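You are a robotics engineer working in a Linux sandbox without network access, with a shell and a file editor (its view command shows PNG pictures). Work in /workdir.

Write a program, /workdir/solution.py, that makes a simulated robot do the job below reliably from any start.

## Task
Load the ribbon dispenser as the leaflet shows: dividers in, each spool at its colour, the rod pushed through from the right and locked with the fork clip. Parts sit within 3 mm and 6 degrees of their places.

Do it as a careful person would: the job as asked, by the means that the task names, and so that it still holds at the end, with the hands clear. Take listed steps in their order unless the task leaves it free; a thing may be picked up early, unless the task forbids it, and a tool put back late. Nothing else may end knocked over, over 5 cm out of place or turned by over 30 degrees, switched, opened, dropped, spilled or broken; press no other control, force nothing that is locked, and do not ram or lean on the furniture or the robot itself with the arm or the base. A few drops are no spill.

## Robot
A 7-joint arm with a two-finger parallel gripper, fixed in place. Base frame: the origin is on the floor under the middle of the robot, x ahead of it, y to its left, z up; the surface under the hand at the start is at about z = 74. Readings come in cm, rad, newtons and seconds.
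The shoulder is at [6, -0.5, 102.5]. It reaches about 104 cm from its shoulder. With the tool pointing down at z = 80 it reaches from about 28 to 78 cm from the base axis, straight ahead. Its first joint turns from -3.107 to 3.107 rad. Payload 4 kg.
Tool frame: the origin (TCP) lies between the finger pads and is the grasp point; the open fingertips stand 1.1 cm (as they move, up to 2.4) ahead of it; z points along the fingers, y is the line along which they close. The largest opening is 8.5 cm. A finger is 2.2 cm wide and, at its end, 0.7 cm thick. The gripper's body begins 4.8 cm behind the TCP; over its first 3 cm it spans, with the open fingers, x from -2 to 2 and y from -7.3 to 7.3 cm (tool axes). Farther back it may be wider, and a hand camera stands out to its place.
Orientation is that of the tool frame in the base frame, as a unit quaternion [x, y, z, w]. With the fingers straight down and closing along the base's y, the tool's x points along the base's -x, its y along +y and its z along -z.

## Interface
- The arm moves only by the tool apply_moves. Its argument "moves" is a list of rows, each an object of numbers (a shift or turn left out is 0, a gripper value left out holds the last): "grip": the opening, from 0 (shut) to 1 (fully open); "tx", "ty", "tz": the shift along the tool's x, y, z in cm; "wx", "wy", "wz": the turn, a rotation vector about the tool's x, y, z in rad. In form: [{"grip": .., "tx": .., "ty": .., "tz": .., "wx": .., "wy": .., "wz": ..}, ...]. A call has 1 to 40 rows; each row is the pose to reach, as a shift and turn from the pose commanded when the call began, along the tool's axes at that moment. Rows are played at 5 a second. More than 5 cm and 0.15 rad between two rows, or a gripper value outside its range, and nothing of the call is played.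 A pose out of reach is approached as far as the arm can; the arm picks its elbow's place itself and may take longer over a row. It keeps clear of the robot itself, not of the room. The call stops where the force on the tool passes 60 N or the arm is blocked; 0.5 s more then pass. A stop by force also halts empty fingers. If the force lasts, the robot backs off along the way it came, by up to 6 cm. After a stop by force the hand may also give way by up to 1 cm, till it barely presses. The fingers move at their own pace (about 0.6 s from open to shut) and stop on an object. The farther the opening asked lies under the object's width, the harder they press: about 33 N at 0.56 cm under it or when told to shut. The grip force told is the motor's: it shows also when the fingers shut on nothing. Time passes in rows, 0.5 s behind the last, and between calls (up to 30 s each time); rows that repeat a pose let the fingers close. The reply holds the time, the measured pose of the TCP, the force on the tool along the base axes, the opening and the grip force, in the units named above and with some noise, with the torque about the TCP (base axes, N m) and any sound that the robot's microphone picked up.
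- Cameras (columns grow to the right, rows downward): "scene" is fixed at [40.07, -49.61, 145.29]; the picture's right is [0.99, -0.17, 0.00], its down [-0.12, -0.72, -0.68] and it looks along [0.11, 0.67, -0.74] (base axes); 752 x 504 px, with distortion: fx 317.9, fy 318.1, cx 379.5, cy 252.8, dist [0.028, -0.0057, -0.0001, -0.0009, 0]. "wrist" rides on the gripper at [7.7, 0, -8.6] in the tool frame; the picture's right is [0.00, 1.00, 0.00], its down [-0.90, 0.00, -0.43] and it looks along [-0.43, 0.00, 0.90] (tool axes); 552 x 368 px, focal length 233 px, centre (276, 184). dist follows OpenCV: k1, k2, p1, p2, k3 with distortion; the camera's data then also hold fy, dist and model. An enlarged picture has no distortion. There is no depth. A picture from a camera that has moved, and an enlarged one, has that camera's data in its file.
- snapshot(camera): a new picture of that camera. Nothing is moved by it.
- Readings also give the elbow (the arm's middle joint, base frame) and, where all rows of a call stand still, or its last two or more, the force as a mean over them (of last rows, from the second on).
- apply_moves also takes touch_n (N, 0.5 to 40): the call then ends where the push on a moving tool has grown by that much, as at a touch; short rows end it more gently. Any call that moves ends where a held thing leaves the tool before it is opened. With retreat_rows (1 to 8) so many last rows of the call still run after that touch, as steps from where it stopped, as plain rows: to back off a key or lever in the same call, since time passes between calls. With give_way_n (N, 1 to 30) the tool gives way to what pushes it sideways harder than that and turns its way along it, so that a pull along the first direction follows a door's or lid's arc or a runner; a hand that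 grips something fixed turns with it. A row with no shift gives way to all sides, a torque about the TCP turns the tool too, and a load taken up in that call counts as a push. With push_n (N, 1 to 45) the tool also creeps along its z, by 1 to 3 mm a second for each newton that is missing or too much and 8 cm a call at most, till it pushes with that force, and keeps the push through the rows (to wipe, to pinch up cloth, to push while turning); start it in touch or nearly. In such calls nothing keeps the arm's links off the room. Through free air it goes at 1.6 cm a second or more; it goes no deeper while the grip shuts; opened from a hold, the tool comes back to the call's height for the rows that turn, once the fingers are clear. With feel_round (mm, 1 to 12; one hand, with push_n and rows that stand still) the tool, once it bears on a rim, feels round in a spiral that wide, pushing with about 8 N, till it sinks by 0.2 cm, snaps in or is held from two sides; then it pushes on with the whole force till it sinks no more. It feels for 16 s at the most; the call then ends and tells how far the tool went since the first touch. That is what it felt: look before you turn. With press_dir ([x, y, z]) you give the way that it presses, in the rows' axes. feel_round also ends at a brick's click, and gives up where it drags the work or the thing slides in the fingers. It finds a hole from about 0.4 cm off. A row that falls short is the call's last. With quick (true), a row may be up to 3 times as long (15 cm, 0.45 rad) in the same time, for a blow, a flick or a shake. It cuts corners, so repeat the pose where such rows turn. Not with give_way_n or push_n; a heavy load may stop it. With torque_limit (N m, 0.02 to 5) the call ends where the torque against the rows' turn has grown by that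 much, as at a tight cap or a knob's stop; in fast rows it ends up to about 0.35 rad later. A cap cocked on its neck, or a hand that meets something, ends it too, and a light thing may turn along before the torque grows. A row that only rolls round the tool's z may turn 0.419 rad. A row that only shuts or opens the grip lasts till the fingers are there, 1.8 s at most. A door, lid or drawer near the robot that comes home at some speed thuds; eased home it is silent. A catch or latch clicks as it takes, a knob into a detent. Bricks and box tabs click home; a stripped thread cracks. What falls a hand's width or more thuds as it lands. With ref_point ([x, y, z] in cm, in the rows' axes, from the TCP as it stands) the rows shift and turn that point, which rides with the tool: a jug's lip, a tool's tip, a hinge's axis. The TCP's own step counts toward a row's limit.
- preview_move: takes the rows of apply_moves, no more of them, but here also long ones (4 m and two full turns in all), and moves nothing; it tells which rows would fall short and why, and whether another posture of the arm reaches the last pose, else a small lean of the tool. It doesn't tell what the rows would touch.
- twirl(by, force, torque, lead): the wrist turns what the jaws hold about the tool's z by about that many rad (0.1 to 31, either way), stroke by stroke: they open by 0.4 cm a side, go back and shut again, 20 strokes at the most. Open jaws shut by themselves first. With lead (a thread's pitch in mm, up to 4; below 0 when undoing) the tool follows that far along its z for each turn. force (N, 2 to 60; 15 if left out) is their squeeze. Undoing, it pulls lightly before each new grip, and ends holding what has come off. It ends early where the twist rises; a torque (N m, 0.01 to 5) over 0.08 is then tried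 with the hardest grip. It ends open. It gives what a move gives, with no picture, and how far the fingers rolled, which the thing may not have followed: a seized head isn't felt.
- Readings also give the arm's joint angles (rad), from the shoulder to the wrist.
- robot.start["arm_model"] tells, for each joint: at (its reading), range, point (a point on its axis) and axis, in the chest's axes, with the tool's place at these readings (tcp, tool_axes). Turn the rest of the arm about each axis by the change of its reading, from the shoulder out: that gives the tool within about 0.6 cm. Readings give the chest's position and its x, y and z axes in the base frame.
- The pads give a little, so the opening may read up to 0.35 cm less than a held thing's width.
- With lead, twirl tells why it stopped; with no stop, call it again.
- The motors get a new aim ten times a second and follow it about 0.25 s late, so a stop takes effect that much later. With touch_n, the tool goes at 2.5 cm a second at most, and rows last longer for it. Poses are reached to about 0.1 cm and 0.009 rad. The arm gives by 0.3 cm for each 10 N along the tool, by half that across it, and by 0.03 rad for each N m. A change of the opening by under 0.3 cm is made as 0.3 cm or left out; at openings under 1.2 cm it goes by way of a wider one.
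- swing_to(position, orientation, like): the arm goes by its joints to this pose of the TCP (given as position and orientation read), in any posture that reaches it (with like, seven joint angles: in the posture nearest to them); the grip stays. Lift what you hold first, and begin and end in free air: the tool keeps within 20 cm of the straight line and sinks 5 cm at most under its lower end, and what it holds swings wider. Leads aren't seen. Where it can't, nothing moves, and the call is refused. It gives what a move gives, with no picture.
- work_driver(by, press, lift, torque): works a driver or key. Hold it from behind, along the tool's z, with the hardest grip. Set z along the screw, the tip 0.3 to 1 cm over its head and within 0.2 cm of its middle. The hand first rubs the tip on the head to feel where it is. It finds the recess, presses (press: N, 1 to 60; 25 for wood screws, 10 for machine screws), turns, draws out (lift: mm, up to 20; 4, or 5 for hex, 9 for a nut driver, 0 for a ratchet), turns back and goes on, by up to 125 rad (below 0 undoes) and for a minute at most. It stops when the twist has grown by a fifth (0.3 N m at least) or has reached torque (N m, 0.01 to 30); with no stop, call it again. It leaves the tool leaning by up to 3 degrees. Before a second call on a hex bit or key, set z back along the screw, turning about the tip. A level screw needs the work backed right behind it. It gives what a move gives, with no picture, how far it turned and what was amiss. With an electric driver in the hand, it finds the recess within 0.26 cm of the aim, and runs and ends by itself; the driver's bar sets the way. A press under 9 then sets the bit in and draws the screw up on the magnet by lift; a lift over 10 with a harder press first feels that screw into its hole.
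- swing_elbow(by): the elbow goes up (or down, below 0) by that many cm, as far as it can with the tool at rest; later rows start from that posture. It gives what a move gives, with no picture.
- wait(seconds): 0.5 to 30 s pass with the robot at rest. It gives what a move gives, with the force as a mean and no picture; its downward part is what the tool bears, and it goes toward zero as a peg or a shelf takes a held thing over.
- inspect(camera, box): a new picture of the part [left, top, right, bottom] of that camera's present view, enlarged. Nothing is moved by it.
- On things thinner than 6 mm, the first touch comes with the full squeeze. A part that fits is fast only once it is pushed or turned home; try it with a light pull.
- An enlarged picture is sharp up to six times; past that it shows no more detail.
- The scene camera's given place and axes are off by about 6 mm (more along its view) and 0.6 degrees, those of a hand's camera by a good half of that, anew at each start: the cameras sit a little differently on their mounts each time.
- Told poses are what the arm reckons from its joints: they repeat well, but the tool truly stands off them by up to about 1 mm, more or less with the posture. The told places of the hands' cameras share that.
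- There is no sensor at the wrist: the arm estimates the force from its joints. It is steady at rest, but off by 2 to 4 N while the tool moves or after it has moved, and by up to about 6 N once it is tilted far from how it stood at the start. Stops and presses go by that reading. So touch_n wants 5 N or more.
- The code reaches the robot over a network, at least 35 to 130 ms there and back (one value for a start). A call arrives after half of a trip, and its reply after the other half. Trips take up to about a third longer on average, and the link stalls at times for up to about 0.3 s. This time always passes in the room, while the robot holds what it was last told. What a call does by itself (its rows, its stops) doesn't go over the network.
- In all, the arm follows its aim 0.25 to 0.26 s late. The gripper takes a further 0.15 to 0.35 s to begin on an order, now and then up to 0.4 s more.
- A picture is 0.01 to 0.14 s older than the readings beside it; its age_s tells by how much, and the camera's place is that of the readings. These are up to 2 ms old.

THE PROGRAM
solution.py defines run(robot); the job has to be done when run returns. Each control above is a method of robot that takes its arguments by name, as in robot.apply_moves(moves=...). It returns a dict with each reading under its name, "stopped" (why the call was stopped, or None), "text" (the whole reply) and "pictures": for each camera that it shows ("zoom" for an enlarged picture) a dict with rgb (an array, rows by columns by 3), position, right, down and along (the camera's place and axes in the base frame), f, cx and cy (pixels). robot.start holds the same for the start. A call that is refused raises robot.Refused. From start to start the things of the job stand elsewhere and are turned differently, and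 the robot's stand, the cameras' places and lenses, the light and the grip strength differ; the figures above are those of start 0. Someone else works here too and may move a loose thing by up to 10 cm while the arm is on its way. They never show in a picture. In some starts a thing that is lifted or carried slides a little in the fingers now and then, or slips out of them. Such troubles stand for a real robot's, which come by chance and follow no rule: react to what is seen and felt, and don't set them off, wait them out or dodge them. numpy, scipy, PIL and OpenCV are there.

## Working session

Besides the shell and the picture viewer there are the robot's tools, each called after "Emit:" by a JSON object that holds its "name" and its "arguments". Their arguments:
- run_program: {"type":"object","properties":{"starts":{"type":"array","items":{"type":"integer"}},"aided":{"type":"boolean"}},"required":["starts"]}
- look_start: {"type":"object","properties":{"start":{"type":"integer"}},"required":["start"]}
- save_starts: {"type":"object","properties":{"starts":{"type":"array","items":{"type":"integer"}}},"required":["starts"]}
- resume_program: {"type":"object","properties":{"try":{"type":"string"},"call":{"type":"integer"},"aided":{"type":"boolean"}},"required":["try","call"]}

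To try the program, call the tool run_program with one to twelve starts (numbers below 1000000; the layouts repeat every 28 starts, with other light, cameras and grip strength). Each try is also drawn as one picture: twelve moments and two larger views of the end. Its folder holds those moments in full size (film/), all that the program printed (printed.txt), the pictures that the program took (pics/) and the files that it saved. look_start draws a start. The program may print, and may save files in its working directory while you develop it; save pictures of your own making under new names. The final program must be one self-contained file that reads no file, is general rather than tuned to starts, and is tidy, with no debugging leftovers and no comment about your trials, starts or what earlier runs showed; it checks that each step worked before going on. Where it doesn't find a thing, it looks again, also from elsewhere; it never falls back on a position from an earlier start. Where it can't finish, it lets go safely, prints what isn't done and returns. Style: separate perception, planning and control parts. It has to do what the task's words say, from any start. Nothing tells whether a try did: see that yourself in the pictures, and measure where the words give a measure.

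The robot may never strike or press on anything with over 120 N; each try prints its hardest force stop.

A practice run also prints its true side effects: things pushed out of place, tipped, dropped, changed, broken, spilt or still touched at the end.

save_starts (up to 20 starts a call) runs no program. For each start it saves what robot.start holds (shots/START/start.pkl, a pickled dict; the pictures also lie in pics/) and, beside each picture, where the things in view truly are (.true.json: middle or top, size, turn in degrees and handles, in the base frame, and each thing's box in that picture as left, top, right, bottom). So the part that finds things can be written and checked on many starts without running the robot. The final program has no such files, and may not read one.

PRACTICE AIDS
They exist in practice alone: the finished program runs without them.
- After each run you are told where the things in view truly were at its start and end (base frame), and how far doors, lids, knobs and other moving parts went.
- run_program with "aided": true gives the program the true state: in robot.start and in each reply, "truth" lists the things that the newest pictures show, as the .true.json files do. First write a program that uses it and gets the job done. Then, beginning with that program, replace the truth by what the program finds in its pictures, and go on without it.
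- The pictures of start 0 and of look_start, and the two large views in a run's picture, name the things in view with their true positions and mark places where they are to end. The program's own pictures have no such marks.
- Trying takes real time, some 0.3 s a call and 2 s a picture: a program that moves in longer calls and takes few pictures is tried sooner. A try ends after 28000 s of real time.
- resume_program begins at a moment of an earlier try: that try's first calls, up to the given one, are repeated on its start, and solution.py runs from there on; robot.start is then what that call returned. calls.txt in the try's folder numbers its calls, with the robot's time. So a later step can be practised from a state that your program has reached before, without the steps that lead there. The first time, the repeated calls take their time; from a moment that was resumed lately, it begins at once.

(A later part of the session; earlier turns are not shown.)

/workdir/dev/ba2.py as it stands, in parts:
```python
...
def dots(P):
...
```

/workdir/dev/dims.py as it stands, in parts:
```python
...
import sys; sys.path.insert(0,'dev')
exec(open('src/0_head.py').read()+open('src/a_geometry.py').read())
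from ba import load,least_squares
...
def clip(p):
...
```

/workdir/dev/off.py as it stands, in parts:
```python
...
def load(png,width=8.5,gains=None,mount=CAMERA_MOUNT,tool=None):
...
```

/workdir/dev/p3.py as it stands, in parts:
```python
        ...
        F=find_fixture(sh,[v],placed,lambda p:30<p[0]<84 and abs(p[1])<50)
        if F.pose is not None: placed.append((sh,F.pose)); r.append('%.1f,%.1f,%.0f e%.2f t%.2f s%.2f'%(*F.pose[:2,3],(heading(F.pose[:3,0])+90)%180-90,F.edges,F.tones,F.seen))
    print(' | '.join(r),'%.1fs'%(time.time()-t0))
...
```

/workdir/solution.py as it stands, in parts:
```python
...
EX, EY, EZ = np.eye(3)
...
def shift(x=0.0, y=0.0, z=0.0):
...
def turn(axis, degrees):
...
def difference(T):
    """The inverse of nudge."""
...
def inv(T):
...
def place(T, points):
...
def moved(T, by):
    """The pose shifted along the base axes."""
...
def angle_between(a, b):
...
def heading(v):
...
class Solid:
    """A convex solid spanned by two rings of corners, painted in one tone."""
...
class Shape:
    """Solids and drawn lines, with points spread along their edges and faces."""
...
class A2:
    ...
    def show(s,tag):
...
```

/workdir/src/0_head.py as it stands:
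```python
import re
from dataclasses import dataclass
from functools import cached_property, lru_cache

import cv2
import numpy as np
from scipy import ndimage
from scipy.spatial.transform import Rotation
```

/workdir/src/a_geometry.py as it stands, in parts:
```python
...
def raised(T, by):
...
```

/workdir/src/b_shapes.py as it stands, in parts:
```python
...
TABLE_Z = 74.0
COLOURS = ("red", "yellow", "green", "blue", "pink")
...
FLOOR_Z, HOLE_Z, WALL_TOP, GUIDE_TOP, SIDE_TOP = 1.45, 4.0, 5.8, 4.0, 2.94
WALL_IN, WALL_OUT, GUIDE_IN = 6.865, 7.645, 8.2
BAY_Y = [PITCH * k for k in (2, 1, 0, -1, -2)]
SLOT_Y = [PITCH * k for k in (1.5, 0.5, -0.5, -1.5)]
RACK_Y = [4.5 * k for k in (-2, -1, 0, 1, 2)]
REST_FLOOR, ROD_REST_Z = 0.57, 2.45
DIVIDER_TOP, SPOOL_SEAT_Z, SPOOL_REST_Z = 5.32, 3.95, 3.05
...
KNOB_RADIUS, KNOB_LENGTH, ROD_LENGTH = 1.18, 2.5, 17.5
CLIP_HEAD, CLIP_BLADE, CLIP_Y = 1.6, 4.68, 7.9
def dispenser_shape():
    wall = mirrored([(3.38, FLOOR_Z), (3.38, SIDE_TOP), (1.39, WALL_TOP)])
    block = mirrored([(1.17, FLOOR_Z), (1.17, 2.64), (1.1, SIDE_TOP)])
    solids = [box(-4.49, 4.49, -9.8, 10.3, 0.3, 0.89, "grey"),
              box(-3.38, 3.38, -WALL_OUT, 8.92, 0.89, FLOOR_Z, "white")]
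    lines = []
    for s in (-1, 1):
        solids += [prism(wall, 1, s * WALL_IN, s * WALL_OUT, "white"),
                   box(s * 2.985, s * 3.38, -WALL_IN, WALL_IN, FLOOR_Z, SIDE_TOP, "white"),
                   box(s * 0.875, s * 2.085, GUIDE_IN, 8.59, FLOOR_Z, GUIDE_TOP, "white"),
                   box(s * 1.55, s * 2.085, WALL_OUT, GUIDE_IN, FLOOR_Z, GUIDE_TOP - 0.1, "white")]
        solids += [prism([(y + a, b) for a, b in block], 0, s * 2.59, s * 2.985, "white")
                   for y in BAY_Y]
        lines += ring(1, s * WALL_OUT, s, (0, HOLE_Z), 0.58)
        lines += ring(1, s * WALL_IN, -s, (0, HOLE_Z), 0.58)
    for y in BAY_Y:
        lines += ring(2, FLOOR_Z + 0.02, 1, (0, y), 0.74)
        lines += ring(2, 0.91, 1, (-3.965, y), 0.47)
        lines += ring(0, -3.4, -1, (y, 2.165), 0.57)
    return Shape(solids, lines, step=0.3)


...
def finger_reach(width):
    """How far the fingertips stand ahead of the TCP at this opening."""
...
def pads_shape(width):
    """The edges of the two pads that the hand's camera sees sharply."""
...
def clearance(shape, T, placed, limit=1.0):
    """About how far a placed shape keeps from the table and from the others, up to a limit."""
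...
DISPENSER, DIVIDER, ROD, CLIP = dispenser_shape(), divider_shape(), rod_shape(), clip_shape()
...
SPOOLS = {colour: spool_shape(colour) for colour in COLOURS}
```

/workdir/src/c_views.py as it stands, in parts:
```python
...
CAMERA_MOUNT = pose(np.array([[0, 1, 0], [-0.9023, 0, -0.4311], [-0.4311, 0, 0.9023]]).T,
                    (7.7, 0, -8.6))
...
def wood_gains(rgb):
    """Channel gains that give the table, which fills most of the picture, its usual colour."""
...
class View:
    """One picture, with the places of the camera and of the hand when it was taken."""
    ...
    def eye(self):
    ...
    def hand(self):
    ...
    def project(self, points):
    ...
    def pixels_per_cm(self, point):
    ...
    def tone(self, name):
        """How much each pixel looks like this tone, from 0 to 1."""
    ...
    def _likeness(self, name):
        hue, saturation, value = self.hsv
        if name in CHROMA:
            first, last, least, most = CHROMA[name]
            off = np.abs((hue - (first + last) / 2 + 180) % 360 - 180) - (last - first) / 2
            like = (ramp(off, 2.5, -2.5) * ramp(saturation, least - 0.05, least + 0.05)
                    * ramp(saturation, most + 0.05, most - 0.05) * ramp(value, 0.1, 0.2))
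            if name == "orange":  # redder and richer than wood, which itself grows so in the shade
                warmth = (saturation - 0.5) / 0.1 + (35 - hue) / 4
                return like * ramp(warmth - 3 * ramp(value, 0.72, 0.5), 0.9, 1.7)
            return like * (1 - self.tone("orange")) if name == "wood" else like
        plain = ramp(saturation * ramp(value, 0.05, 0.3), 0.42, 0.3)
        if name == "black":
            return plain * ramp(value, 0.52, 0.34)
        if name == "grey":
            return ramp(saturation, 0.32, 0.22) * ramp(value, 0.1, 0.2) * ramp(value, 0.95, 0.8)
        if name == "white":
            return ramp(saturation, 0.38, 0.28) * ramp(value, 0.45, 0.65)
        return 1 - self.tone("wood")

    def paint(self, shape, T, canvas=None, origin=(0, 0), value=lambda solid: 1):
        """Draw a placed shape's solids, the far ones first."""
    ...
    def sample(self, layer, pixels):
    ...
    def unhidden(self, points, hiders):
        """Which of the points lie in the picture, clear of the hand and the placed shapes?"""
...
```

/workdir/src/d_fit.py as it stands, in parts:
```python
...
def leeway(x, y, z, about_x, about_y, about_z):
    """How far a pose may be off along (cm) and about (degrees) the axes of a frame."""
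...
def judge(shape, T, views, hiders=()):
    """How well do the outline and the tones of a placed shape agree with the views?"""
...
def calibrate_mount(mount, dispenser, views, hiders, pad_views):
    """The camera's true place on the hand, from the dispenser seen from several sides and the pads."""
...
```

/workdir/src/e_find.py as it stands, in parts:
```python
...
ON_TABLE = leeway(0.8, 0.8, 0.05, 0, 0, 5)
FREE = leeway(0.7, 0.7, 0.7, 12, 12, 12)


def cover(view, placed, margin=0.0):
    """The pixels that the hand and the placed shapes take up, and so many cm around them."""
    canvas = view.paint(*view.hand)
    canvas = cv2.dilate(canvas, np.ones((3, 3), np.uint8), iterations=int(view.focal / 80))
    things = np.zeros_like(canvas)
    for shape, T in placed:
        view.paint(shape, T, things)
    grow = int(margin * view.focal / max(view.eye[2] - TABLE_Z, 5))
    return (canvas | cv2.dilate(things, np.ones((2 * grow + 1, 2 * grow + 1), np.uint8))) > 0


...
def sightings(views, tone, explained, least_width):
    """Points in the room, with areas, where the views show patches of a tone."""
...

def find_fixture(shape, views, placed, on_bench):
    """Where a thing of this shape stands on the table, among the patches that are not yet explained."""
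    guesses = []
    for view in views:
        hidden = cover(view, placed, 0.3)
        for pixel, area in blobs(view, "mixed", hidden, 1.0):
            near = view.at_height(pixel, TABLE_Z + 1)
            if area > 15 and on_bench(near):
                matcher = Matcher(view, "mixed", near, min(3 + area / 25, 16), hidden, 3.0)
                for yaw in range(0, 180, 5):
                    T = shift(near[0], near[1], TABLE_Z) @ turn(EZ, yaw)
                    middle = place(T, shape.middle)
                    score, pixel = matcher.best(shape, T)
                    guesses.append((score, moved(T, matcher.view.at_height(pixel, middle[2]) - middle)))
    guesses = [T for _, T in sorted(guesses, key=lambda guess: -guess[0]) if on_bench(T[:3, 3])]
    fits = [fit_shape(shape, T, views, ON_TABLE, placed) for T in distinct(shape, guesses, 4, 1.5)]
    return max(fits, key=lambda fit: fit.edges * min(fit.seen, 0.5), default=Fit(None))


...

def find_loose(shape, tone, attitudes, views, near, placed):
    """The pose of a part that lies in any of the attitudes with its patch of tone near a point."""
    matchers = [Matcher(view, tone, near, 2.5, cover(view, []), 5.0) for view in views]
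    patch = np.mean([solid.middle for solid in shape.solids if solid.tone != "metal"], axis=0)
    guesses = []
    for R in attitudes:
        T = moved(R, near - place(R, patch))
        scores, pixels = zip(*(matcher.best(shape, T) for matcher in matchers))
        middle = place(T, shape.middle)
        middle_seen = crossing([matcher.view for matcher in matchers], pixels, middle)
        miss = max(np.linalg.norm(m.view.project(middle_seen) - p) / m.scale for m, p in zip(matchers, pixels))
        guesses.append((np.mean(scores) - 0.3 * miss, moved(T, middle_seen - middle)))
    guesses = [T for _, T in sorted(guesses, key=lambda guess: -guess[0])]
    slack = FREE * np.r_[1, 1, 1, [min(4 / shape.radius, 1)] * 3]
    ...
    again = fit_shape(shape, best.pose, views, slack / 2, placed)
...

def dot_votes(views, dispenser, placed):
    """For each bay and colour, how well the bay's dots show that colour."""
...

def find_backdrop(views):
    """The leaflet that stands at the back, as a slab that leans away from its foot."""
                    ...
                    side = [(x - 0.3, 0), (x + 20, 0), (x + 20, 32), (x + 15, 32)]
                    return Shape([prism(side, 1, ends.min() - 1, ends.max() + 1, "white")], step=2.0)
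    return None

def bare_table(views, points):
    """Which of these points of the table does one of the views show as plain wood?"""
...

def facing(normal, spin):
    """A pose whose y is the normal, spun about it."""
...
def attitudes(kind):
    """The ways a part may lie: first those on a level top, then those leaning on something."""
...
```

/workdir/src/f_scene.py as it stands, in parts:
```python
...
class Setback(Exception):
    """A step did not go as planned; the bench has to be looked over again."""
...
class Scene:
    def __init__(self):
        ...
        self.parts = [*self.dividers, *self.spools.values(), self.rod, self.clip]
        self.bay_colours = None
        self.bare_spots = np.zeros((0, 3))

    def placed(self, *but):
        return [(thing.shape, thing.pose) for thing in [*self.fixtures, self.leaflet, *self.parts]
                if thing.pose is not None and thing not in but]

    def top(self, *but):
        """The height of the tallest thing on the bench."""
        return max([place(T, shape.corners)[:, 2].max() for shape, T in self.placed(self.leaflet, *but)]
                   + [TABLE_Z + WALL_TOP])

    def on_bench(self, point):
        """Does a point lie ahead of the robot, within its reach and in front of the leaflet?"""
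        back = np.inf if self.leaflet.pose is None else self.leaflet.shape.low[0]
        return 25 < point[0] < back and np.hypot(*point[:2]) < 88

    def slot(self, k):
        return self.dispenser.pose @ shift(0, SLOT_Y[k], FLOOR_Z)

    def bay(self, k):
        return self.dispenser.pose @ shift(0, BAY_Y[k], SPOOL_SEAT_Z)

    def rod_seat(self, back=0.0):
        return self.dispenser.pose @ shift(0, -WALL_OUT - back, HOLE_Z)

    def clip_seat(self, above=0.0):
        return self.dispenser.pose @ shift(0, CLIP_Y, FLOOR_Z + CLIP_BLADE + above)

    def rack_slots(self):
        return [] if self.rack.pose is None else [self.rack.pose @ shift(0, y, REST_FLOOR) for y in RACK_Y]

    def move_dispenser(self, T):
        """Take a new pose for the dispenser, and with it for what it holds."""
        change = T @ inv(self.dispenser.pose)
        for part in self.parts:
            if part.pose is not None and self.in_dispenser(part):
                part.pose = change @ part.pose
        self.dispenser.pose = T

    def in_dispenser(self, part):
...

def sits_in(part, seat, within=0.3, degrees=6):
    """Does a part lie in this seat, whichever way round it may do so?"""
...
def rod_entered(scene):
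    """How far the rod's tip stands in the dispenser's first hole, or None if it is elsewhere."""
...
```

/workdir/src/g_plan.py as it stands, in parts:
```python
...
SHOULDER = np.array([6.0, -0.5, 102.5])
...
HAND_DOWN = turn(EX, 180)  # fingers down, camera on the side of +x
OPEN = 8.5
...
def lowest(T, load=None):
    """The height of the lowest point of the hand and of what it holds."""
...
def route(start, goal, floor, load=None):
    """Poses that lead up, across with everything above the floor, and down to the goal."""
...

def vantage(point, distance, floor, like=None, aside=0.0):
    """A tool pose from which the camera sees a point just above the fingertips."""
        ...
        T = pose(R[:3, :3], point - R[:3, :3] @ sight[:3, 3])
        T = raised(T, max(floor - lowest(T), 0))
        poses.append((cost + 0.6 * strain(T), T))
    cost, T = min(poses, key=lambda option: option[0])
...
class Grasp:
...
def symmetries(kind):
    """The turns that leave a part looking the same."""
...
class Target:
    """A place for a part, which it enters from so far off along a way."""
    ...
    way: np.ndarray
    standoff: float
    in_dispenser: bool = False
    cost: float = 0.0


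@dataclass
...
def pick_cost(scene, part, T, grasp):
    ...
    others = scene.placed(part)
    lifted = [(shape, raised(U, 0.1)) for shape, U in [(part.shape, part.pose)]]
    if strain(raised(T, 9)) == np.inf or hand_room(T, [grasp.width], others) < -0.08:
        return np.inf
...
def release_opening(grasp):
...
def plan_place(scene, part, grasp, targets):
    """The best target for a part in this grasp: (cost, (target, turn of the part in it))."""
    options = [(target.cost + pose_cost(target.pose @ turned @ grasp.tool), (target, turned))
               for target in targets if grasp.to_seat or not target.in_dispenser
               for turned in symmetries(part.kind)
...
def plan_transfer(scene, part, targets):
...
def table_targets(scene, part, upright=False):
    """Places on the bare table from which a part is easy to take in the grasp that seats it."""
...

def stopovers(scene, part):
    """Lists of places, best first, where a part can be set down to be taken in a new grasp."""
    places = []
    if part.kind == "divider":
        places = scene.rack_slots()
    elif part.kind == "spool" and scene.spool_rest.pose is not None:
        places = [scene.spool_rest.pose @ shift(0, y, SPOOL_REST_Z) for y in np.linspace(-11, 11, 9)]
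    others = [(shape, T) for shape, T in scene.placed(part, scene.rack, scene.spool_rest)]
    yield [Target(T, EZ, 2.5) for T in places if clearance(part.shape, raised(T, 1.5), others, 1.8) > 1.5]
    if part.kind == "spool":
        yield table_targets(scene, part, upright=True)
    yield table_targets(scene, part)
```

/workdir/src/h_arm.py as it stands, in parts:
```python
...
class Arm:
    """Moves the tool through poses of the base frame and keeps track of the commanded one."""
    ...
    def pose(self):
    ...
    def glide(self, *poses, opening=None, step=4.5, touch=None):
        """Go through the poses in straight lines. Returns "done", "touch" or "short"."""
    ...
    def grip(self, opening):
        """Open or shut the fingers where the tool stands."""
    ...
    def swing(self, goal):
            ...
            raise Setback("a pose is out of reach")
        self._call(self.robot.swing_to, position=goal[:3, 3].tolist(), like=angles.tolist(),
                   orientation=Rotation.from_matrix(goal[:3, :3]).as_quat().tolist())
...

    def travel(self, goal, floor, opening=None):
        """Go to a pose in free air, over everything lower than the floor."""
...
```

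```bash
cd /workdir; cat > src/i_look.py <<'E'


# --------------------------------------------------------------------------
# Control: looking about the bench
# --------------------------------------------------------------------------

class Camera:
    """The camera on the hand."""

    def __init__(self, robot, arm):
        self.robot, self.arm = robot, arm
        self.mount, self.gains, self.whole = CAMERA_MOUNT, None, None

    def _view(self, picture):
        if self.gains is None:
            self.gains = wood_gains(picture["rgb"])
        return View((picture["rgb"] * self.gains / 255).astype(np.float32), picture["f"],
                    (picture["cx"] - 0.5, picture["cy"] - 0.5), self.arm.pose, self.arm.width, self.mount)

    def snapshot(self):
        self.whole = self._view(self.robot.snapshot(camera="wrist")["pictures"]["wrist"])
        return self.whole

    def close_up(self, points):
        """The part of the camera's view that shows these points, enlarged."""
        whole = self.whole
        whole = View(whole.image, whole.focal, whole.centre, self.arm.pose, self.arm.width, self.mount)
        pixels = np.clip(whole.project(points), 0, whole.size)
        low, high = pixels.min(0), pixels.max(0)
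        share = max(*(high - low) / whole.size, whole.pixels_per_cm(points.mean(0)) / FINEST_SCALE, 0.2)
        if share > 0.9:
            return self.snapshot()
        half = share * whole.size / 2
        middle = np.clip((low + high) / 2, half, whole.size - half)
        zoom = self.robot.inspect(camera="wrist", box=np.r_[middle - half, middle + half].tolist())
        return self._view(zoom["pictures"]["zoom"])


class Lookout:
    """Takes the camera to where it sees best, and keeps the scene up to date."""

    def __init__(self, camera, arm, scene):
        self.camera, self.arm, self.scene = camera, arm, scene
        self.overlooks = cycle(overlooks())

    def look_from(self, tool, points):
        self.arm.travel(tool, self.scene.floor)
        return self.camera.close_up(points)

    def look_from_both_sides(self, points, distance):
        middle = points.mean(0)
        return [self.look_from(vantage(middle, distance, self.scene.floor, self.arm.load, aside=aside), points)
                for aside in (-7, 7)]

    def overlook(self):
        if self.camera.whole is None:
            self.arm.swing(next(self.overlooks))
        else:
            self.arm.travel(next(self.overlooks), self.scene.floor)
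        return self.camera.snapshot()

    def take_stock(self):
        """Find everything anew, apart from the part in the hand and those in their seats."""
        scene = self.scene
        for part in scene.parts:
            if not scene.is_home(part):
                part.pose = None
        views = [self.overlook(), self.overlook()]
        self.find_fixtures(views)
        for fixture in scene.fixtures:
            if fixture.pose is not None:
                self.look_over(fixture)
        if scene.dispenser.pose is None or scene.bay_colours is None:
            raise Setback("the dispenser was not found")
        for part in scene.missing():
            self.find_stray(part, views)
        scene.bare_spots = bare_table(views, scene.on_bench)

    def find_fixtures(self, views):
        scene = self.scene
        if scene.leaflet.pose is None:
            scene.leaflet.shape = find_backdrop(views)
            scene.leaflet.pose = None if scene.leaflet.shape is None else np.eye(4)
        placed = [] if scene.leaflet.pose is None else [(scene.leaflet.shape, scene.leaflet.pose)]
        for fixture in scene.fixtures:
            fit = find_fixture(fixture.shape, views, placed, scene.on_bench)
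            if fit.edges > LEAST_EDGES:
                placed.append((fixture.shape, fit.pose))
                scene.move(fixture, facing_like(fit.pose, fixture.pose))
            elif fixture is scene.dispenser:
                raise Setback("the dispenser was not found")
            else:
                fixture.pose = None

    def calibrate(self):
        """Measure where the camera sits on the hand, which way the dispenser faces, and its dots."""
        scene, dispenser, camera = self.scene, self.scene.dispenser, self.camera
        others, points = scene.placed(dispenser), surround(dispenser, 1.5)
        views = [self.look_from(tool, points) for tool in ring_of_vantages(dispenser.middle, scene.floor)]
        pads = camera.close_up(place(self.arm.pose, pads_shape(self.arm.width).point * 1.1))
        fits = [fit_shape(DISPENSER, dispenser.pose @ turn(EZ, a), views, ON_TABLE, others) for a in (0, 180)]
        rough = max(fits, key=lambda fit: dots_shown(views, fit.pose)).pose
        mount, T = calibrate_mount(camera.mount, rough, views, others, [pads])
        colours = bay_colours(views, T)
        if judge(DISPENSER, T, views, others).edges < 0.5 or colours is None:
            dispenser.pose = None
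            raise Setback("the dispenser could not be measured")
        camera.mount, dispenser.pose, scene.bay_colours = mount, T, colours

    def look_over(self, fixture):
        """Measure a fixture from close by, and find the missing parts that sit in it."""
        scene = self.scene
        if fixture is scene.dispenser and scene.bay_colours is None:
            return self.calibrate()
        views = self.look_from_both_sides(surround(fixture, 2.5), 22)
        for _ in range(2):
            fit = fit_shape(fixture.shape, fixture.pose, views, ON_TABLE, scene.placed(fixture))
            if fit.edges < LEAST_EDGES:
                raise Setback(f"the {fixture.name} is not where it was")
            scene.move(fixture, fit.pose)
            for part in scene.missing():
                fit = find_seated(part, scene.seats(fixture, part), views, scene.placed())
                if is_convincing(fit):
                    part.pose = fit.pose

    def find_stray(self, part, overviews):
        scene = self.scene
        explained = [cover(view, scene.placed(), 0.2, part.tone) for view in overviews]
        spots = [point for point, _ in sightings(overviews, part.tone, explained, 0.5) if scene.on_bench(point)]
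        for near in spots[:3]:
            reach = 2 * part.shape.radius if part.kind == "rod" else part.shape.radius + 3
            views = self.look_from_both_sides(near + reach * np.r_[np.eye(3)[:2], -np.eye(3)[:2]], 19)
            for group in attitudes(part.kind):
                fit = find_loose(part.shape, part.tone, group, views, near, scene.placed())
                if is_convincing(fit):
                    part.pose = fit.pose
                    return

    def measure(self, part, views, slack):
        """Take a part's pose from new views, the last of which has to show it well."""
        others = self.scene.placed(part)
        fit = fit_shape(part.shape, part.pose, views, slack, others)
        if not is_convincing(fit) or judge(part.shape, fit.pose, views[-1:], others).tones < 0.5:
            part.pose = None
            raise Setback(f"the {part.name} is not where it should be")
        part.pose = fit.pose

    def glance(self, part, like, point):
        """A picture of a part from above and a little aside, with the hand turned like this."""
        return self.look_from(vantage(point, 17, self.scene.floor, like=like, aside=5), surround(part, 1.5))

    def measure_held(self, part, held, views, hiders=()):
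        """Where a part sits in the tool's frame; the pads leave it free only in their plane."""
        tool = views[-1].tool
        pivot = tool @ shift(z=finger_reach(self.arm.width) - 0.8)
        fit = fit_shape(part.shape, tool @ held, views, SLACK_IN_HAND[part.kind], hiders, pivot)
        if not is_convincing(fit):
            raise Setback(f"the {part.name} does not sit in the fingers as it should")
        return inv(tool) @ fit.pose

    def measure_fixture(self, fixture, views, hiders):
        """Take a fixture's pose from new views. Returns how it has changed."""
        fit = fit_shape(fixture.shape, fixture.pose, views, NEAR_BY, self.scene.placed(fixture) + hiders)
        if fit.edges < LEAST_EDGES:
            raise Setback(f"the {fixture.name} is not where it was")
        return self.scene.move(fixture, fit.pose)
E
cat > src/j_job.py <<'E'


# --------------------------------------------------------------------------
# Control: the job
# --------------------------------------------------------------------------

ATTEMPTS = 30
FEEL = 7  # N, the lightest touch that the arm tells from its own friction


class Loader:
    """Takes one part after the other to its seat in the dispenser."""

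    def __init__(self, robot):
        self.arm, self.scene = Arm(robot), Scene()
        self.camera = Camera(robot, self.arm)
        self.lookout = Lookout(self.camera, self.arm, self.scene)
        self.grasp, self.misses = None, 0

    def work(self):
        self.check_hand()
        self.lookout.take_stock()
        while not self.scene.is_done():
            if self.scene.in_hand is None:
                self.pick(*plan_next(self.scene))
            self.put(self.scene.in_hand)

    def finish(self):
        """Set down what the hand still holds, and take the hand clear of the bench."""
        self.check_hand()
        part = self.scene.in_hand
        if part is not None:
            self.misses = np.inf
            self.put(part)
        self.arm.glide(raised(self.arm.aim, max(self.scene.floor + 10 - lowest(self.arm.aim), 0)))

    def check_hand(self):
        """Notice a part that has left the fingers, and open them if they are empty."""
        if self.scene.in_hand is not None and self.arm.width < self.grasp.width - 0.3:
            self.scene.in_hand = None
        if self.scene.in_hand is None:
            self.arm.load = None
            self.arm.rise(self.scene.floor)
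            self.arm.grip(OPEN)

    # Taking a part

    def pick(self, part, plan):
        arm, scene, grasp = self.arm, self.scene, plan.grasp
        views = [self.lookout.glance(part, plan.pick, place(plan.pick, (0, 0, 2)))]
        tool = inv(part.pose) @ plan.pick
        self.lookout.measure(part, views, slack_of(part, 0.8, 8))
        arm.travel(raised(part.pose @ tool, 4.5), scene.floor, grasp.opening)
        views.append(self.camera.close_up(surround(part, 1.5)))
        self.lookout.measure(part, views, slack_of(part, 0.3, 4))
        tool, entered = part.pose @ tool, rod_entered(scene) if part is scene.rod else None
        arm.glide(arm.steer(tool), touch=FEEL)
        if (arm.pose - tool)[2, 3] > 0.4:
            raise Setback(f"the fingers met something over the {part.name}")
        arm.grip(0)
        if abs(arm.width - grasp.width) > 0.3:
            arm.grip(grasp.opening)
            raise Setback(f"the fingers missed the {part.name}")
        part.pose, scene.in_hand, self.misses = None, part, 0
        self.hold(inv(grasp.tool), grasp)
        if entered is not None:
            self.draw_rod_out(entered)
        arm.rise(scene.floor)
        self.look_at_held()

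    def hold(self, held, grasp):
        self.grasp = replace(grasp, tool=inv(held))
        self.arm.load = place(held, self.scene.in_hand.shape.corners)

    def look_at_held(self, *more_views):
        part, held = self.scene.in_hand, inv(self.grasp.tool)
        view = self.camera.close_up(surround(replace(part, pose=self.arm.pose @ held), 1.5))
        self.hold(self.lookout.measure_held(part, held, [*more_views, view]), self.grasp)
        return view

    # Putting a part in its place

    def put(self, part):
        arm, scene = self.arm, self.scene
        target = plan_put(scene, part, self.grasp, self.misses < 3)
        self.misses += 1
        arm.travel(moved(target.pose, target.way * target.standoff) @ self.grasp.tool, scene.floor)
        seat = self.line_up(part, target)
        if not target.is_final:
            seated = self.lower(seat, target.standoff)
        elif part is scene.rod:
            seated = self.push_rod(seat)
        elif part is scene.clip:
            seated = self.slide_clip(seat)
        else:
            seated = self.lower(seat, {"divider": SIDE_TOP - FLOOR_Z + 0.6, "spool": 5.6}[part.kind])
        if seated:
            self.let_go(part, target)
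        else:
            arm.glide(arm.steer(moved(seat, target.way * target.standoff) @ self.grasp.tool))

    def line_up(self, part, target):
        """Measure the held part and its fixture in the same pictures. Returns the part's seat."""
        if target.fixture is None:
            self.look_at_held()
            return target.pose
        wide = self.camera.close_up(surround(target.fixture, 1.0))
        close = self.look_at_held(wide)
        held = (part.shape, self.arm.pose @ inv(self.grasp.tool))
        return self.lookout.measure_fixture(target.fixture, [wide, close], [held]) @ target.pose

    def slide_in(self, goal, way, start, tolerance, sideways):
        """Go along a way to the goal; where the part catches, lift it off and try a little aside."""
        arm = self.arm
        arm.glide(arm.steer(moved(goal, way * start)), touch=FEEL)
        end, left = arm.steer(moved(goal, -0.4 * way)), np.inf
        offsets, offset = iter(sideways), np.zeros(3)
        while offset is not None:
            arm.glide(moved(end, offset), step=0.4, touch=FEEL)
            before, left = left, (arm.pose - goal)[:3, 3] @ way
            if left < tolerance:
                return True
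            if left > before - 0.15:
                back, offset = moved(arm.aim, 0.4 * way), next(offsets, None)
                if offset is not None:
                    arm.glide(back, moved(end, offset + way * ((back - end)[:3, 3] @ way)))
        return False

    def lower(self, seat, start):
        across, along = seat[:3, 0], seat[:3, 1]
        sideways = [along * y for y in (0.15, -0.15, 0.3, -0.3)] + [across * x for x in (0.3, -0.3)]
        return self.slide_in(seat @ self.grasp.tool, EZ, start, 0.8, sideways)

    def push_rod(self, seat):
        across = self.scene.dispenser.pose[:3, 0]
        sideways = [0.2 * EZ, -0.2 * EZ, 0.2 * across, -0.2 * across]
        return self.slide_in(seat @ self.grasp.tool, -seat[:3, 1], ROD_LENGTH + 0.5, 0.25, sideways)

    def draw_rod_out(self, entered):
        rod = self.arm.pose @ inv(self.grasp.tool)
        level = min((self.scene.rod_seat(ROD_LENGTH - entered) @ turned for turned in symmetries("rod")),
                    key=lambda T: angle_between(T[:3, 2], rod[:3, 2]))
        self.arm.glide(level @ self.grasp.tool, level @ shift(y=-entered - 1) @ self.grasp.tool, step=1.0)

    def slide_clip(self, seat):
        """Lay the prongs against the end wall, then slide them down it into the guide."""
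        arm, outward = self.arm, self.scene.dispenser.pose[:3, 1]
        goal = seat @ self.grasp.tool
        over_guide = raised(goal, GUIDE_TOP - FLOOR_Z + 0.7)
        arm.glide(arm.steer(moved(raised(over_guide, 2), 0.5 * outward)), touch=FEEL)
        arm.glide(arm.steer(moved(over_guide, 0.5 * outward)), touch=FEEL)
        arm.glide(arm.steer(moved(over_guide, -0.2 * outward)), step=0.15, touch=5)
        arm.glide(raised(arm.aim, (goal - arm.pose)[2, 3] - 0.4), step=0.3, touch=12)
        return (arm.pose - goal)[2, 3] < GUIDE_TOP - FLOOR_Z - 0.5

    def let_go(self, part, target):
        """Open the fingers, take them off, and see that the part has stayed."""
        arm, scene = self.arm, self.scene
        tool = arm.pose
        part.pose, scene.in_hand = tool @ inv(self.grasp.tool), None
        arm.grip(release_opening(self.grasp))
        arm.rise(scene.floor)
        views = [self.lookout.glance(part, tool, place(tool, (0, 0, 2)))]
        if target.fixture is not None:
            self.lookout.measure_fixture(target.fixture, views, [])
        self.lookout.measure(part, views, slack_of(part, 0.4, 5))
        if target.is_final and not scene.is_home(part):
            raise Setback(f"the {part.name} is not in its seat")


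def run(robot):
    loader = Loader(robot)
    for _ in range(ATTEMPTS):
        try:
            loader.work()
            break
        except Setback as setback:
            print(f"Looking again: {setback}.")
    try:
        loader.finish()
    except Setback as setback:
        print(f"While leaving the bench: {setback}.")
    left = [part.name for part in loader.scene.parts if not loader.scene.is_home(part)]
    print("Not in place: " + ", ".join(left) + "." if left else "The dispenser is loaded and locked.")
E
python3 - <<'E'
import re
def sub(f,a,b,n=1):
    s=open(f).read(); assert a in s,(f,a); open(f,'w').write(s.replace(a,b,n))
open('src/0_head.py','w').write('''"""Loads a ribbon dispenser: dividers, spools by colour, the rod, and the fork clip that locks it.

Perception fits models of the things to pictures of the hand's camera, planning
chooses grasps and places among them, and control moves the arm with a light
touch and checks each step.
"""

import re
from dataclasses import dataclass, replace
from functools import cached_property, lru_cache
from itertools import cycle, product

import cv2
import numpy as np
from scipy import ndimage
from scipy.optimize import linear_sum_assignment
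from scipy.spatial.transform import Rotation
''')
f='src/e_find.py'
sub(f,'''FREE = leeway(0.7, 0.7, 0.7, 12, 12, 12)


def cover(view, placed, margin=0.0):
    """The pixels that the hand and the placed shapes take up, and so many cm around them."""
''','''NEAR_BY = leeway(0.5, 0.5, 0.1, 0, 0, 2)
FREE = leeway(0.7, 0.7, 0.7, 12, 12, 12)
SLACK_IN_HAND = {"divider": leeway(0.15, 0.08, 0.15, 1.5, 1, 1.5), "spool": leeway(0.6, 0.08, 0.8, 0, 10, 3),
                 "rod": leeway(0.5, 0.08, 0.6, 0.7, 7, 1.5), "clip": leeway(0.6, 0.08, 0.6, 2, 10, 2)}
LEAST_EDGES = 0.25
FINEST_SCALE = 36  # pixels per cm


def is_convincing(fit):
    return fit.edges > 0.3 and fit.tones > 0.55


def slack_of(part, along, degrees):
    """The leeway of a part, which has none about the axis of a round one."""
    swing = degrees * min(4 / part.shape.radius, 1)
    return leeway(along, along, along, swing, 0 if part.kind in ("spool", "rod") else degrees, swing)


def surround(thing, margin):
    """The corners of a box round a thing."""
    return place(thing.pose, list(product(*zip(thing.shape.low - margin, thing.shape.high + margin))))


def facing_like(T, earlier):
    """A pose or its half turn, whichever lies nearer to an earlier one."""
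    return T if earlier is None or T[:3, 0] @ earlier[:3, 0] > 0 else T @ turn(EZ, 180)


def cover(view, placed, margin=0.0, tone=None):
    """The pixels of the hand and of the placed shapes, or of what in them may pass for a tone."""
    def may_pass(solid):
        return int(tone is None or solid.tone in (tone, "print") or (solid.tone, tone) == ("dark", "black"))

''')
sub(f,"        view.paint(shape, T, things)\n","        things |= view.paint(shape, T, value=may_pass)\n")
s=open(f).read()
a=s.index('def dot_votes'); b=s.index('def find_backdrop')
s=s[:a]+'''def find_seated(part, seats, views, placed):
    """The pose of a part that sits in one of the seats."""
    def likeness(T):
        points = place(T, part.shape.skin[part.shape.skin_tone == part.tone])
        return np.prod([view.sample(view.tone(part.tone), view.project(points)[None]).mean() for view in views])

    likely = [T for T in sorted(seats, key=likeness, reverse=True)[:4] if likeness(T) > 0.05]
    fits = [fit_shape(part.shape, T, views, slack_of(part, 0.6, 6), placed) for T in likely]
    return max(fits, key=lambda fit: fit.quality, default=Fit(None))


def dot_votes(views, dispenser, rows):
    """For each bay and colour, how well the bay's dots in these rows show that colour."""
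    votes = np.zeros((len(BAY_Y), len(COLOURS)))
    for view, (x, z) in product(views, rows):
        points = place(dispenser, [(x, y, z) for y in BAY_Y])
        seen = view.unhidden(points, [(DISPENSER, dispenser)])
        for k, colour in enumerate(COLOURS):
            votes[:, k] += seen * view.sample(view.tone(colour), view.project(points)[None])[0]
    return votes


def dots_shown(views, dispenser):
    """How well the views show dots on what this pose makes the dispenser's front."""
    return dot_votes(views, dispenser, FRONT_DOTS).sum()


def bay_colours(views, dispenser):
    """The colour of each bay, or None if its dots do not tell."""
    votes = dot_votes(views, dispenser, FRONT_DOTS + FLOOR_DOTS)
    bays, colours = linear_sum_assignment(-votes)
    return [COLOURS[k] for k in colours] if np.sum(votes[bays, colours] > 1) >= len(bays) - 1 else None


'''+s[b:]
a=s.index('def bare_table'); b=s.index('def facing(')
s=s[:a]+'''def bare_table(views, on_bench):
    """The points of the table, a cm apart, that one of the views shows as plain wood."""
    points = np.array([p for p in product(range(25, 90), range(-60, 61), [TABLE_Z]) if on_bench(p)])
    return points[np.any([view.unhidden(points, [])
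                          & (view.sample(view.tone("wood"), view.project(points)[None])[0] > 0.5)
                          for view in views], axis=0)]


'''+s[b:]
s=s.replace('ends.max() + 1, "white")','ends.max() + 1, "print")')
open(f,'w').write(s)
sub('src/b_shapes.py','0.3, 0.89, "grey")','0.3, 0.89, "dark")')
sub('src/b_shapes.py','RACK_Y =','FLOOR_DOTS, FRONT_DOTS = [(0, FLOOR_Z + 0.05)], [(-3.965, 0.95), (-3.43, 2.165)]  # x and z\nRACK_Y =')
sub('src/c_views.py','if name == "grey":','if name in ("grey", "dark"):')

f='src/f_scene.py'; s=open(f).read()
a=s.index('        self.bay_colours = None'); b=s.index('def sits_in')
s=s[:a]+'''        self.bay_colours = None
        self.in_hand = None
        self.bare_spots = np.zeros((0, 3))

    def placed(self, *but):
        return [(thing.shape, thing.pose) for thing in [*self.fixtures, self.leaflet, *self.parts]
                if thing.pose is not None and thing not in but]

    def missing(self):
        return [part for part in self.parts if part.pose is None and part is not self.in_hand]

    @property
    def floor(self):
        """The height above which the hand and its load are clear of everything on the bench."""
        return 1.5 + max([place(T, shape.corners)[:, 2].max() for shape, T in self.placed(self.leaflet)]
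                         + [TABLE_Z + WALL_TOP])

    def on_bench(self, point):
        """Does a point lie ahead of the robot, within its reach and in front of the leaflet?"""
        back = np.inf if self.leaflet.pose is None else self.leaflet.shape.low[0]
        return 25 < point[0] < back and np.hypot(*point[:2]) < 88

    def rod_seat(self, back=0.0):
        return self.dispenser.pose @ shift(0, -WALL_OUT - back, HOLE_Z)

    def clip_seat(self, above=0.0):
        return self.dispenser.pose @ shift(0, CLIP_Y, FLOOR_Z + CLIP_BLADE + above)

    def homes(self, part):
        """The seats in the dispenser in which a part may end."""
        if self.dispenser.pose is None or self.bay_colours is None:
            return []
        if part.kind == "divider":
            return [self.dispenser.pose @ shift(0, y, FLOOR_Z) for y in SLOT_Y]
        if part.kind == "spool":
            return [self.dispenser.pose @ shift(0, BAY_Y[self.bay_colours.index(part.tone)], SPOOL_SEAT_Z)]
        return [self.rod_seat() if part is self.rod else self.clip_seat()]

    def is_home(self, part):
        return any(sits_in(part, seat) for seat in self.homes(part))

    def is_done(self):
        return all(self.is_home(part) for part in self.parts)

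    def vacant(self, seats, part):
        """Those of the seats that no other part of this kind sits in."""
        return [seat for seat in seats if not any(sits_in(other, seat, 1.3, 15) for other in self.parts
                                                  if other.kind == part.kind and other is not part)]

    def seats(self, fixture, part):
        """The vacant poses in which a part may be found in a fixture."""
        local = []
        if fixture is self.dispenser:
            local = {"divider": [shift(0, y, FLOOR_Z) for y in SLOT_Y],
                     "spool": [shift(0, y, SPOOL_SEAT_Z) for y in BAY_Y],
                     "rod": [shift(0, -WALL_OUT - back, HOLE_Z) for back in np.arange(0, 13, 0.8)],
                     "clip": [shift(0, CLIP_Y, FLOOR_Z + CLIP_BLADE + above) for above in (0, 1, 2)]}[part.kind]
        elif (fixture, part.kind) == (self.rack, "divider"):
            local = [shift(x, y, REST_FLOOR) for y in RACK_Y for x in (0, -1, 1)]
        elif (fixture, part.kind) == (self.spool_rest, "spool"):
            local = [shift(0, y, SPOOL_REST_Z) for y in np.arange(-12.8, 13, 0.8)]
        elif (fixture, part.kind) == (self.rod_rest, "rod"):
            local = [turn(EZ, a) @ shift(0, y, ROD_REST_Z) for a in (0, 180) for y in (-7.5, -8.5, -9.5)]
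        return self.vacant([fixture.pose @ T for T in local], part)

    def move(self, fixture, T):
        """Take a new pose for a fixture, and with it for the parts at home in it. Returns the change."""
        change = np.eye(4) if fixture.pose is None else T @ inv(fixture.pose)
        for part in self.parts:
            if fixture is self.dispenser and self.is_home(part):
                part.pose = change @ part.pose
        fixture.pose = T
        return change

    def in_dispenser(self, part):
        x, y, z = place(inv(self.dispenser.pose), part.middle)
        return abs(x) < 3.5 and abs(y) < 9


'''+s[b:]
open(f,'w').write(s)

f='src/g_plan.py'
sub(f,'def vantage(point, distance, floor, like=None, aside=0.0):','''def overlooks():
    """Tool poses, in pairs, from which the camera sees the whole bench."""
    R = turn(EY, -15) @ HAND_DOWN
    return [moved(R, (x, y, TABLE_Z + 46) - place(R, CAMERA_MOUNT[:3, 3]))
            for x, y in ((61, -14), (50, 14), (50, -20), (62, 20), (46, -6), (64, 6))]


def ring_of_vantages(point, floor):
    """Tool poses from which the camera sees a point from three sides."""
    outward = turn(EZ, heading(point - SHOULDER))
    return [vantage(point, 21, floor, like=outward @ turn(EY, -tilt) @ turn(EZ, twist) @ HAND_DOWN)
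            for tilt, twist in ((8, 85), (25, 0), (8, -85))]


def vantage(point, distance, floor, load=None, like=None, aside=0.0):''')
sub(f,"T = raised(T, max(floor - lowest(T), 0))\n        poses.append","T = raised(T, max(floor - lowest(T, load), 0))\n        poses.append")
sub(f,'''    standoff: float
    in_dispenser: bool = False
    cost: float = 0.0
''','''    standoff: float
    fixture: Thing = None
    is_final: bool = False
    cost: float = 0.0
''')
sub(f,"grasp.to_seat or not target.in_dispenser","grasp.to_seat or not target.is_final")
s=open(f).read()
a=s.index('def stopovers')
s=s[:a]+'''def stopovers(scene, part):
    """Lists of places, best first, where a part can be set down to be taken in a new grasp."""
    rest = {"divider": scene.rack, "spool": scene.spool_rest}.get(part.kind)
    if rest is not None and rest.pose is not None:
        others = scene.placed(part, rest)
        yield [Target(T, EZ, 2.5, rest) for T in scene.seats(rest, part)[::3]
               if clearance(part.shape, raised(T, 1.5), others, 1.8) > 1.5]
    if part.kind == "spool":
        yield table_targets(scene, part, upright=True)
    yield table_targets(scene, part)


def final_targets(scene, part):
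    """The seat in the dispenser that a part goes to next."""
    seat = scene.vacant(scene.homes(part), part)[:1]
    if part is scene.rod:
        return [Target(T, -T[:3, 1], ROD_LENGTH + 1.5, scene.dispenser, True) for T in seat]
    standoff = {"divider": 3.5, "spool": 6.5, "clip": 5.3}[part.kind]
    return [Target(T, EZ, standoff, scene.dispenser, True) for T in seat]


def due_parts(scene):
    """The parts that may go in next, in the leaflet's order; one that lies in the way comes first."""
    waiting = [part for part in scene.parts if not scene.is_home(part)]
    return sorted((part for part in waiting if part.kind == waiting[0].kind),
                  key=lambda part: part.pose is None or not scene.in_dispenser(part))


def plan_next(scene):
    """The part to take next, and how."""
    due = due_parts(scene)
    found = [part for part in due if part.pose is not None]
    for part in found:
        for targets in chain([final_targets(scene, part)], stopovers(scene, part)):
            plan = plan_transfer(scene, part, targets)
            if plan:
                return part, plan
    raise Setback(f"the {due[0].name} " + ("cannot be reached" if found else "was not found"))


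def plan_put(scene, part, grasp, to_seat):
    """Where the held part goes, as it sits in the fingers: a target, turned the way it goes in."""
    first = [final_targets(scene, part)] if to_seat and part in due_parts(scene) else []
    for targets in chain(first, stopovers(scene, part)):
        _, choice = plan_place(scene, part, grasp, targets)
        if choice:
            target, turned = choice
            return replace(target, pose=target.pose @ turned)
    raise Setback(f"there is no room for the {part.name}")
'''
s=s.replace('''    lifted = [(shape, raised(U, 0.1)) for shape, U in [(part.shape, part.pose)]]
''','''    lifted = [(part.shape, raised(part.pose, 0.1))]
''')
open(f,'w').write(s)
sub('src/0_head.py','import cycle','import chain, cycle')

f='src/h_arm.py'; s=open(f).read()
a=s.index('    def travel')
s=s[:a]+'''    def steer(self, goal):
        """The pose to command so that the tool, which friction holds a little off its aim, gets to the goal."""
        return pose(goal[:3, :3] @ self.pose[:3, :3].T @ self.aim[:3, :3], goal[:3, 3] + (self.aim - self.pose)[:3, 3])

    def rise(self, floor):
        """Go straight up, gently at first, till the hand and its load are above the floor."""
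        height = floor - lowest(self.aim, self.load)
        if height > 0.1:
            self.glide(raised(self.aim, min(height, 1)), raised(self.aim, height), step=1.5)

    def travel(self, goal, floor, opening=None):
        """Go over everything lower than the floor to a pose; under the floor, go by touch."""
        *over, _ = route(self.aim, goal, floor, self.load)
        if self.glide(*over, opening=opening) != "done":
            self.rise(floor + 9)
            self.swing(raised(goal, max(floor + 9 - lowest(goal, self.load), 0)))
            if self.glide(over[-1], opening=opening) != "done":
                raise Setback("the arm did not get there")
        self.aim = moved(self.aim, 0.3 * (self.pose - self.aim)[:3, 3])
        if over[-1][2, 3] > goal[2, 3] and self.glide(goal, touch=9) != "done":
            raise Setback("the hand met something on its way down")
'''
open(f,'w').write(s)
E
cat > dev/shim.py <<'E'


# ---------------- dev shim (not part of the solution) ----------------
import pickle as _pk, time as _tm, traceback as _tb
_LOG=open('log.txt','w'); _VIEWS=[]; _STATE=[]; _L=[None]; _N=[0]
def _log(*a): print(*a,file=_LOG,flush=True)
def _s6(T):
    if T is None: return 'None'
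    d=difference(T); return '[%.2f %.2f %.2f | %.1f %.1f %.1f]'%(*d[:3],*np.degrees(d[3:]))
def _name(shape):
    for k,v in list(globals().items())+list(SPOOLS.items()):
        if v is shape and k[0]!='_': return k.lower()
    return '?'
_ov=Camera._view
def _view(self,p):
    v=_ov(self,p); v.k=len(_VIEWS); _VIEWS.append(dict(tool=v.tool,width=v.width,mount=self.mount,gains=self.gains,call=_N[0])); return v
Camera._view=_view
_of=fit_shape; _FITS=[]
def fit_shape(shape,T,views,slack,hiders=(),frame=None):
    f=_of(shape,T,views,slack,hiders,frame); import sys; who=sys._getframe(1).f_code.co_name
    if who=='<listcomp>': who=sys._getframe(2).f_code.co_name
    ks=[getattr(v,'k',-1) for v in views]
    _FITS.append(dict(who=who,shape=_name(shape),T=T,views=ks,slack=slack,hiders=[(_name(s),U) for s,U in hiders],frame=frame,pose=f.pose,q=(f.edges,f.tones,f.seen)))
    if who not in('find_fixture','find_loose','find_seated'):
        F=T@shift(*shape.middle) if frame is None else frame
        _log('   fit#%d'%(len(_FITS)-1),who,_name(shape),ks,'d',_s6(inv(F)@f.pose@inv(T)@F),'e%.2f t%.2f s%.2f'%(f.edges,f.tones,f.seen))
    return f
def _wrapfit(n):
    o=globals()[n]
    def w(*a,**k):
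        f=o(*a,**k)
        if f.pose is not None: _log('  ',n,getattr(a[0],'name',None) or _name(a[0]),'#%d'%(len(_FITS)-1),_s6(f.pose),'e%.2f t%.2f s%.2f'%(f.edges,f.tones,f.seen))
        return f
    globals()[n]=w
for _n in('find_fixture','find_loose','find_seated'): _wrapfit(_n)
def _snap(tag):
    L=_L[0]; sc=L.scene
    _STATE.append(dict(tag=tag,call=_N[0],poses=[t.pose for t in sc.fixtures+[sc.leaflet]+sc.parts],leaf=None if sc.leaflet.shape is None else sc.leaflet.shape.corners,
        colours=sc.bay_colours,in_hand=None if sc.in_hand is None else sc.parts.index(sc.in_hand),bare=sc.bare_spots.astype(np.int8),mount=L.camera.mount,gains=L.camera.gains,aim=L.arm.aim,
        grasp=None if L.grasp is None else dict(L.grasp.__dict__)))
def _wrap(cls,n,show=lambda *a:'',snap=False):
    o=getattr(cls,n)
    def w(self,*a,**k):
        if snap: _snap(n)
        _log('%s @%d t%.0f'%(n,_N[0],_L[0].arm.reading['time']),show(*a))
        try: return o(self,*a,**k)
        except Setback as e:
            if not hasattr(e,'told'): e.told=1; _log('SETBACK @%d'%_N[0],e)
            raise
    setattr(cls,n,w)
_wrap(Loader,'work'); _wrap(Loader,'finish',snap=True)
_wrap(Loader,'pick',lambda p,pl:'%s w%.1f o%.1f c%.1f tool %s lean %.0f final %s'%(p.name,pl.grasp.width,pl.grasp.opening,pl.grasp.cost,_s6(pl.pick@inv(HAND_DOWN))[:18],angle_between(pl.pick[:3,2],-EZ),pl.target.is_final),True)
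_wrap(Loader,'put',lambda p:p.name,True); _wrap(Loader,'let_go',lambda p,t:'lean %.0f left %s'%(angle_between(_L[0].arm.pose[:3,2],-EZ),_s6(inv(t.pose)@_L[0].arm.pose@inv(_L[0].grasp.tool))))
_og=Arm.glide
def _glide(self,*p,**k):
    r=_og(self,*p,**k)
    if r!='done': _log('   glide @%d'%_N[0],r,'off',np.round((self.pose-p[-1])[:3,3],2),'F',self.reading['force'],'' if r=='touch' else self.reading['text'][-260:].replace('\n',' '))
    return r
Arm.glide=_glide
class _R:
    def __init__(s,r): s._r=r; s.start=r.start; s.Refused=r.Refused
    def __getattr__(s,n):
        f=getattr(s._r,n)
        def w(**k):
            _N[0]+=1; o=f(**k)
            for l in o['text'].split('\n'):
                if any(x in l for x in('sound','heard','click','thud')): _log('   SOUND @%d'%_N[0],l[:100])
            if n=='swing_to': _log('   swing @%d'%_N[0])
            return o
        return w
_oi=Loader.__init__
def _init(self,robot):
    _oi(self,robot); _L[0]=self
    if globals().get('_RESUME'): _restore(self,_pk.loads(bytes.fromhex(_RESUME)),robot)
Loader.__init__=_init
def _restore(L,S,robot):
    sc=L.scene; A=lambda v:None if v is None else np.array(v)
    for t,p in zip(sc.fixtures+[sc.leaflet]+sc.parts,S['poses']): t.pose=A(p)
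    if S['leaf'] is not None: sc.leaflet.shape=Shape([Solid(S['leaf'][:4],S['leaf'][4:],'print')],step=2.0)
    sc.bay_colours=S['colours']; sc.bare_spots=np.frombuffer(S['bare'],np.int8).reshape(-1,3).astype(float); L.camera.mount=A(S['mount']); L.camera.gains=A(S['gains']); L.arm.aim=A(S['aim'])
    _N[0]=S['call']; L.camera.snapshot()
    if S['in_hand'] is not None:
        sc.in_hand=sc.parts[S['in_hand']]; g=dict(S['grasp']); g['tool']=A(g['tool']); L.hold(inv(g['tool']),Grasp(**g))
    once=[1]; ots=L.lookout.take_stock; och=L.check_hand
    def ts():
        if once: once.pop()
        else: ots()
    L.lookout.take_stock=ts
_orun=run
def run(robot):
    try: _orun(_R(robot))
    except Exception: print(_tb.format_exc()[-700:]); _log(_tb.format_exc())
    finally:
        _log('cpu %.0f calls %d pics %d'%(_tm.process_time(),_N[0],len(_VIEWS)))
        _pk.dump(dict(views=_VIEWS,fits=_FITS,states=_STATE),open('dev.pkl','wb'))
E
cat > mk.py <<'E'
"""mk.py [final] | [extra files...] [resume=try:stateindex]"""
import sys,glob,pickle,numpy as np
s=''.join(open(f).read() for f in sorted(glob.glob('/workdir/src/*.py')))
a=sys.argv[1:]
if a!=['final']:
    s+=open('/workdir/dev/shim.py').read()
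    for x in a:
        if x.startswith('resume='):
            t,c=x[7:].split(':'); S=[k for k in pickle.load(open(f'/workdir/runs/{t}/dev.pkl','rb'))['states'] if k['call']==int(c)][-1]
            def plain(v): return v.tolist() if isinstance(v,(np.ndarray,np.generic)) else [plain(u) for u in v] if isinstance(v,list) else {k:plain(u) for k,u in v.items()} if isinstance(v,dict) else v
            S['bare']=S['bare'].tobytes(); s+='\n_RESUME=%r\n'%pickle.dumps(plain(S),3).hex()
        else: s+='\n'+open(x).read()
open('/workdir/solution.py','w').write(s)
compile(s,'solution.py','exec')
E
python3 mk.py && python3 -c "
exec(open('solution.py').read()); print('ok')"; rm -f log.txt
```

```text
ok
```

Emit:
{"name": "run_program", "arguments": {"starts": [1]}}

```text
start 1: the program ran to its end; ended at 1608 s after 980 calls; force stops 0; side effects: none; picture: runs/013_start1/film.png
truly, at the start (base frame, cm): white ribbon dispenser middle [61.6, -5.9, 76.9], turned -94.0 degrees; red ribbon spool middle [46.4, 1.4, 77.1], turned -169.0 degrees; yellow ribbon spool middle [43.2, 17.3, 77.1], turned -169.0 degrees; green ribbon spool middle [47.4, -3.9, 77.1], turned -169.0 degrees; blue ribbon spool middle [44.3, 12.0, 77.1], turned -169.0 degrees; pink ribbon spool middle [45.3, 6.7, 77.1], turned -169.0 degrees; black divider middle [73.6, 2.5, 77.3], turned -90.0 degrees; black divider middle [73.6, -2.0, 77.3], turned -90.0 degrees; black divider middle [73.6, -6.5, 77.3], turned -90.0 degrees; black divider middle [73.6, -11.0, 77.3], turned -90.0 degrees; orange fork clip middle [67.7, 13.4, 74.5], turned 175.0 degrees; spindle rod middle [44.5, -21.1, 76.5], turned -10.0 degrees; spool rest middle [45.3, 6.7, 74.6], turned -79.0 degrees
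truly, at the end (base frame, cm): white ribbon dispenser middle [61.6, -5.9, 76.9], turned -94.0 degrees; red ribbon spool middle [62.1, -0.4, 78.0], turned 176.0 degrees; yellow ribbon spool middle [61.8, -3.2, 78.0], turned 176.0 degrees; green ribbon spool middle [61.7, -6.0, 78.0], turned -4.0 degrees; blue ribbon spool middle [61.5, -8.9, 78.0], turned -4.0 degrees; pink ribbon spool middle [61.3, -11.7, 78.0], turned -4.0 degrees; black divider middle [61.7, -4.7, 78.2], turned -94.0 degrees; black divider middle [61.6, -7.6, 78.2], turned -94.0 degrees; black divider middle [61.4, -10.4, 78.2], turned -94.0 degrees; black divider middle [62.0, -1.9, 78.2], turned -94.0 degrees; orange fork clip middle [62.2, 1.8, 78.7], turned -94.0 degrees; spindle rod middle [61.6, -6.4, 78.0], turned -4.0 degrees; rod rest middle [44.7, -20.0, 75.4], turned -99.0 degrees; spool rest middle [45.3, 6.7, 74.6], turned -79.0 degrees; divider rest middle [73.6, -2.0, 74.9], turned -90.0 degrees; leaflet middle [88.2, -7.0, 87.3], turned -90.0 degrees
Looking again: the divider rest is not where it was.
Looking again: the divider is not where it should be.
Looking again: the divider was not found.
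Looking again: the divider rest is not where it was.
Looking again: the divider was not found.
Looking again: the divider rest is not where it was.
Looking again: the divider rest is not where it was.
Looking again: the divider was not found.
Looking again: the divider rest is not where it was.
Looking again: the divider rest is not where it was.
Looking again: the divider rest is not where it was.
Looking again: the divider was not found.
Looking again: the divider rest is not where it was.
Looking again: the divider was not found.
Looking again: the divider was not found.
Looking again: the divider rest is not where it was.
Looking again: the yellow spool does not sit in the fingers as it should.
Looking again: the yellow spool does not sit in the fingers as it should.
Looking again: the yellow spool does not sit in the fingers as it should.
Looking again: the yellow spool does not sit in the fingers as it should.
Looking again: the yellow spool does not sit in the fingers as it should.
Looking again: the divider rest is not where it was.
Looking again: the clip is not in its seat.
The dispenser is loaded and locked.
```

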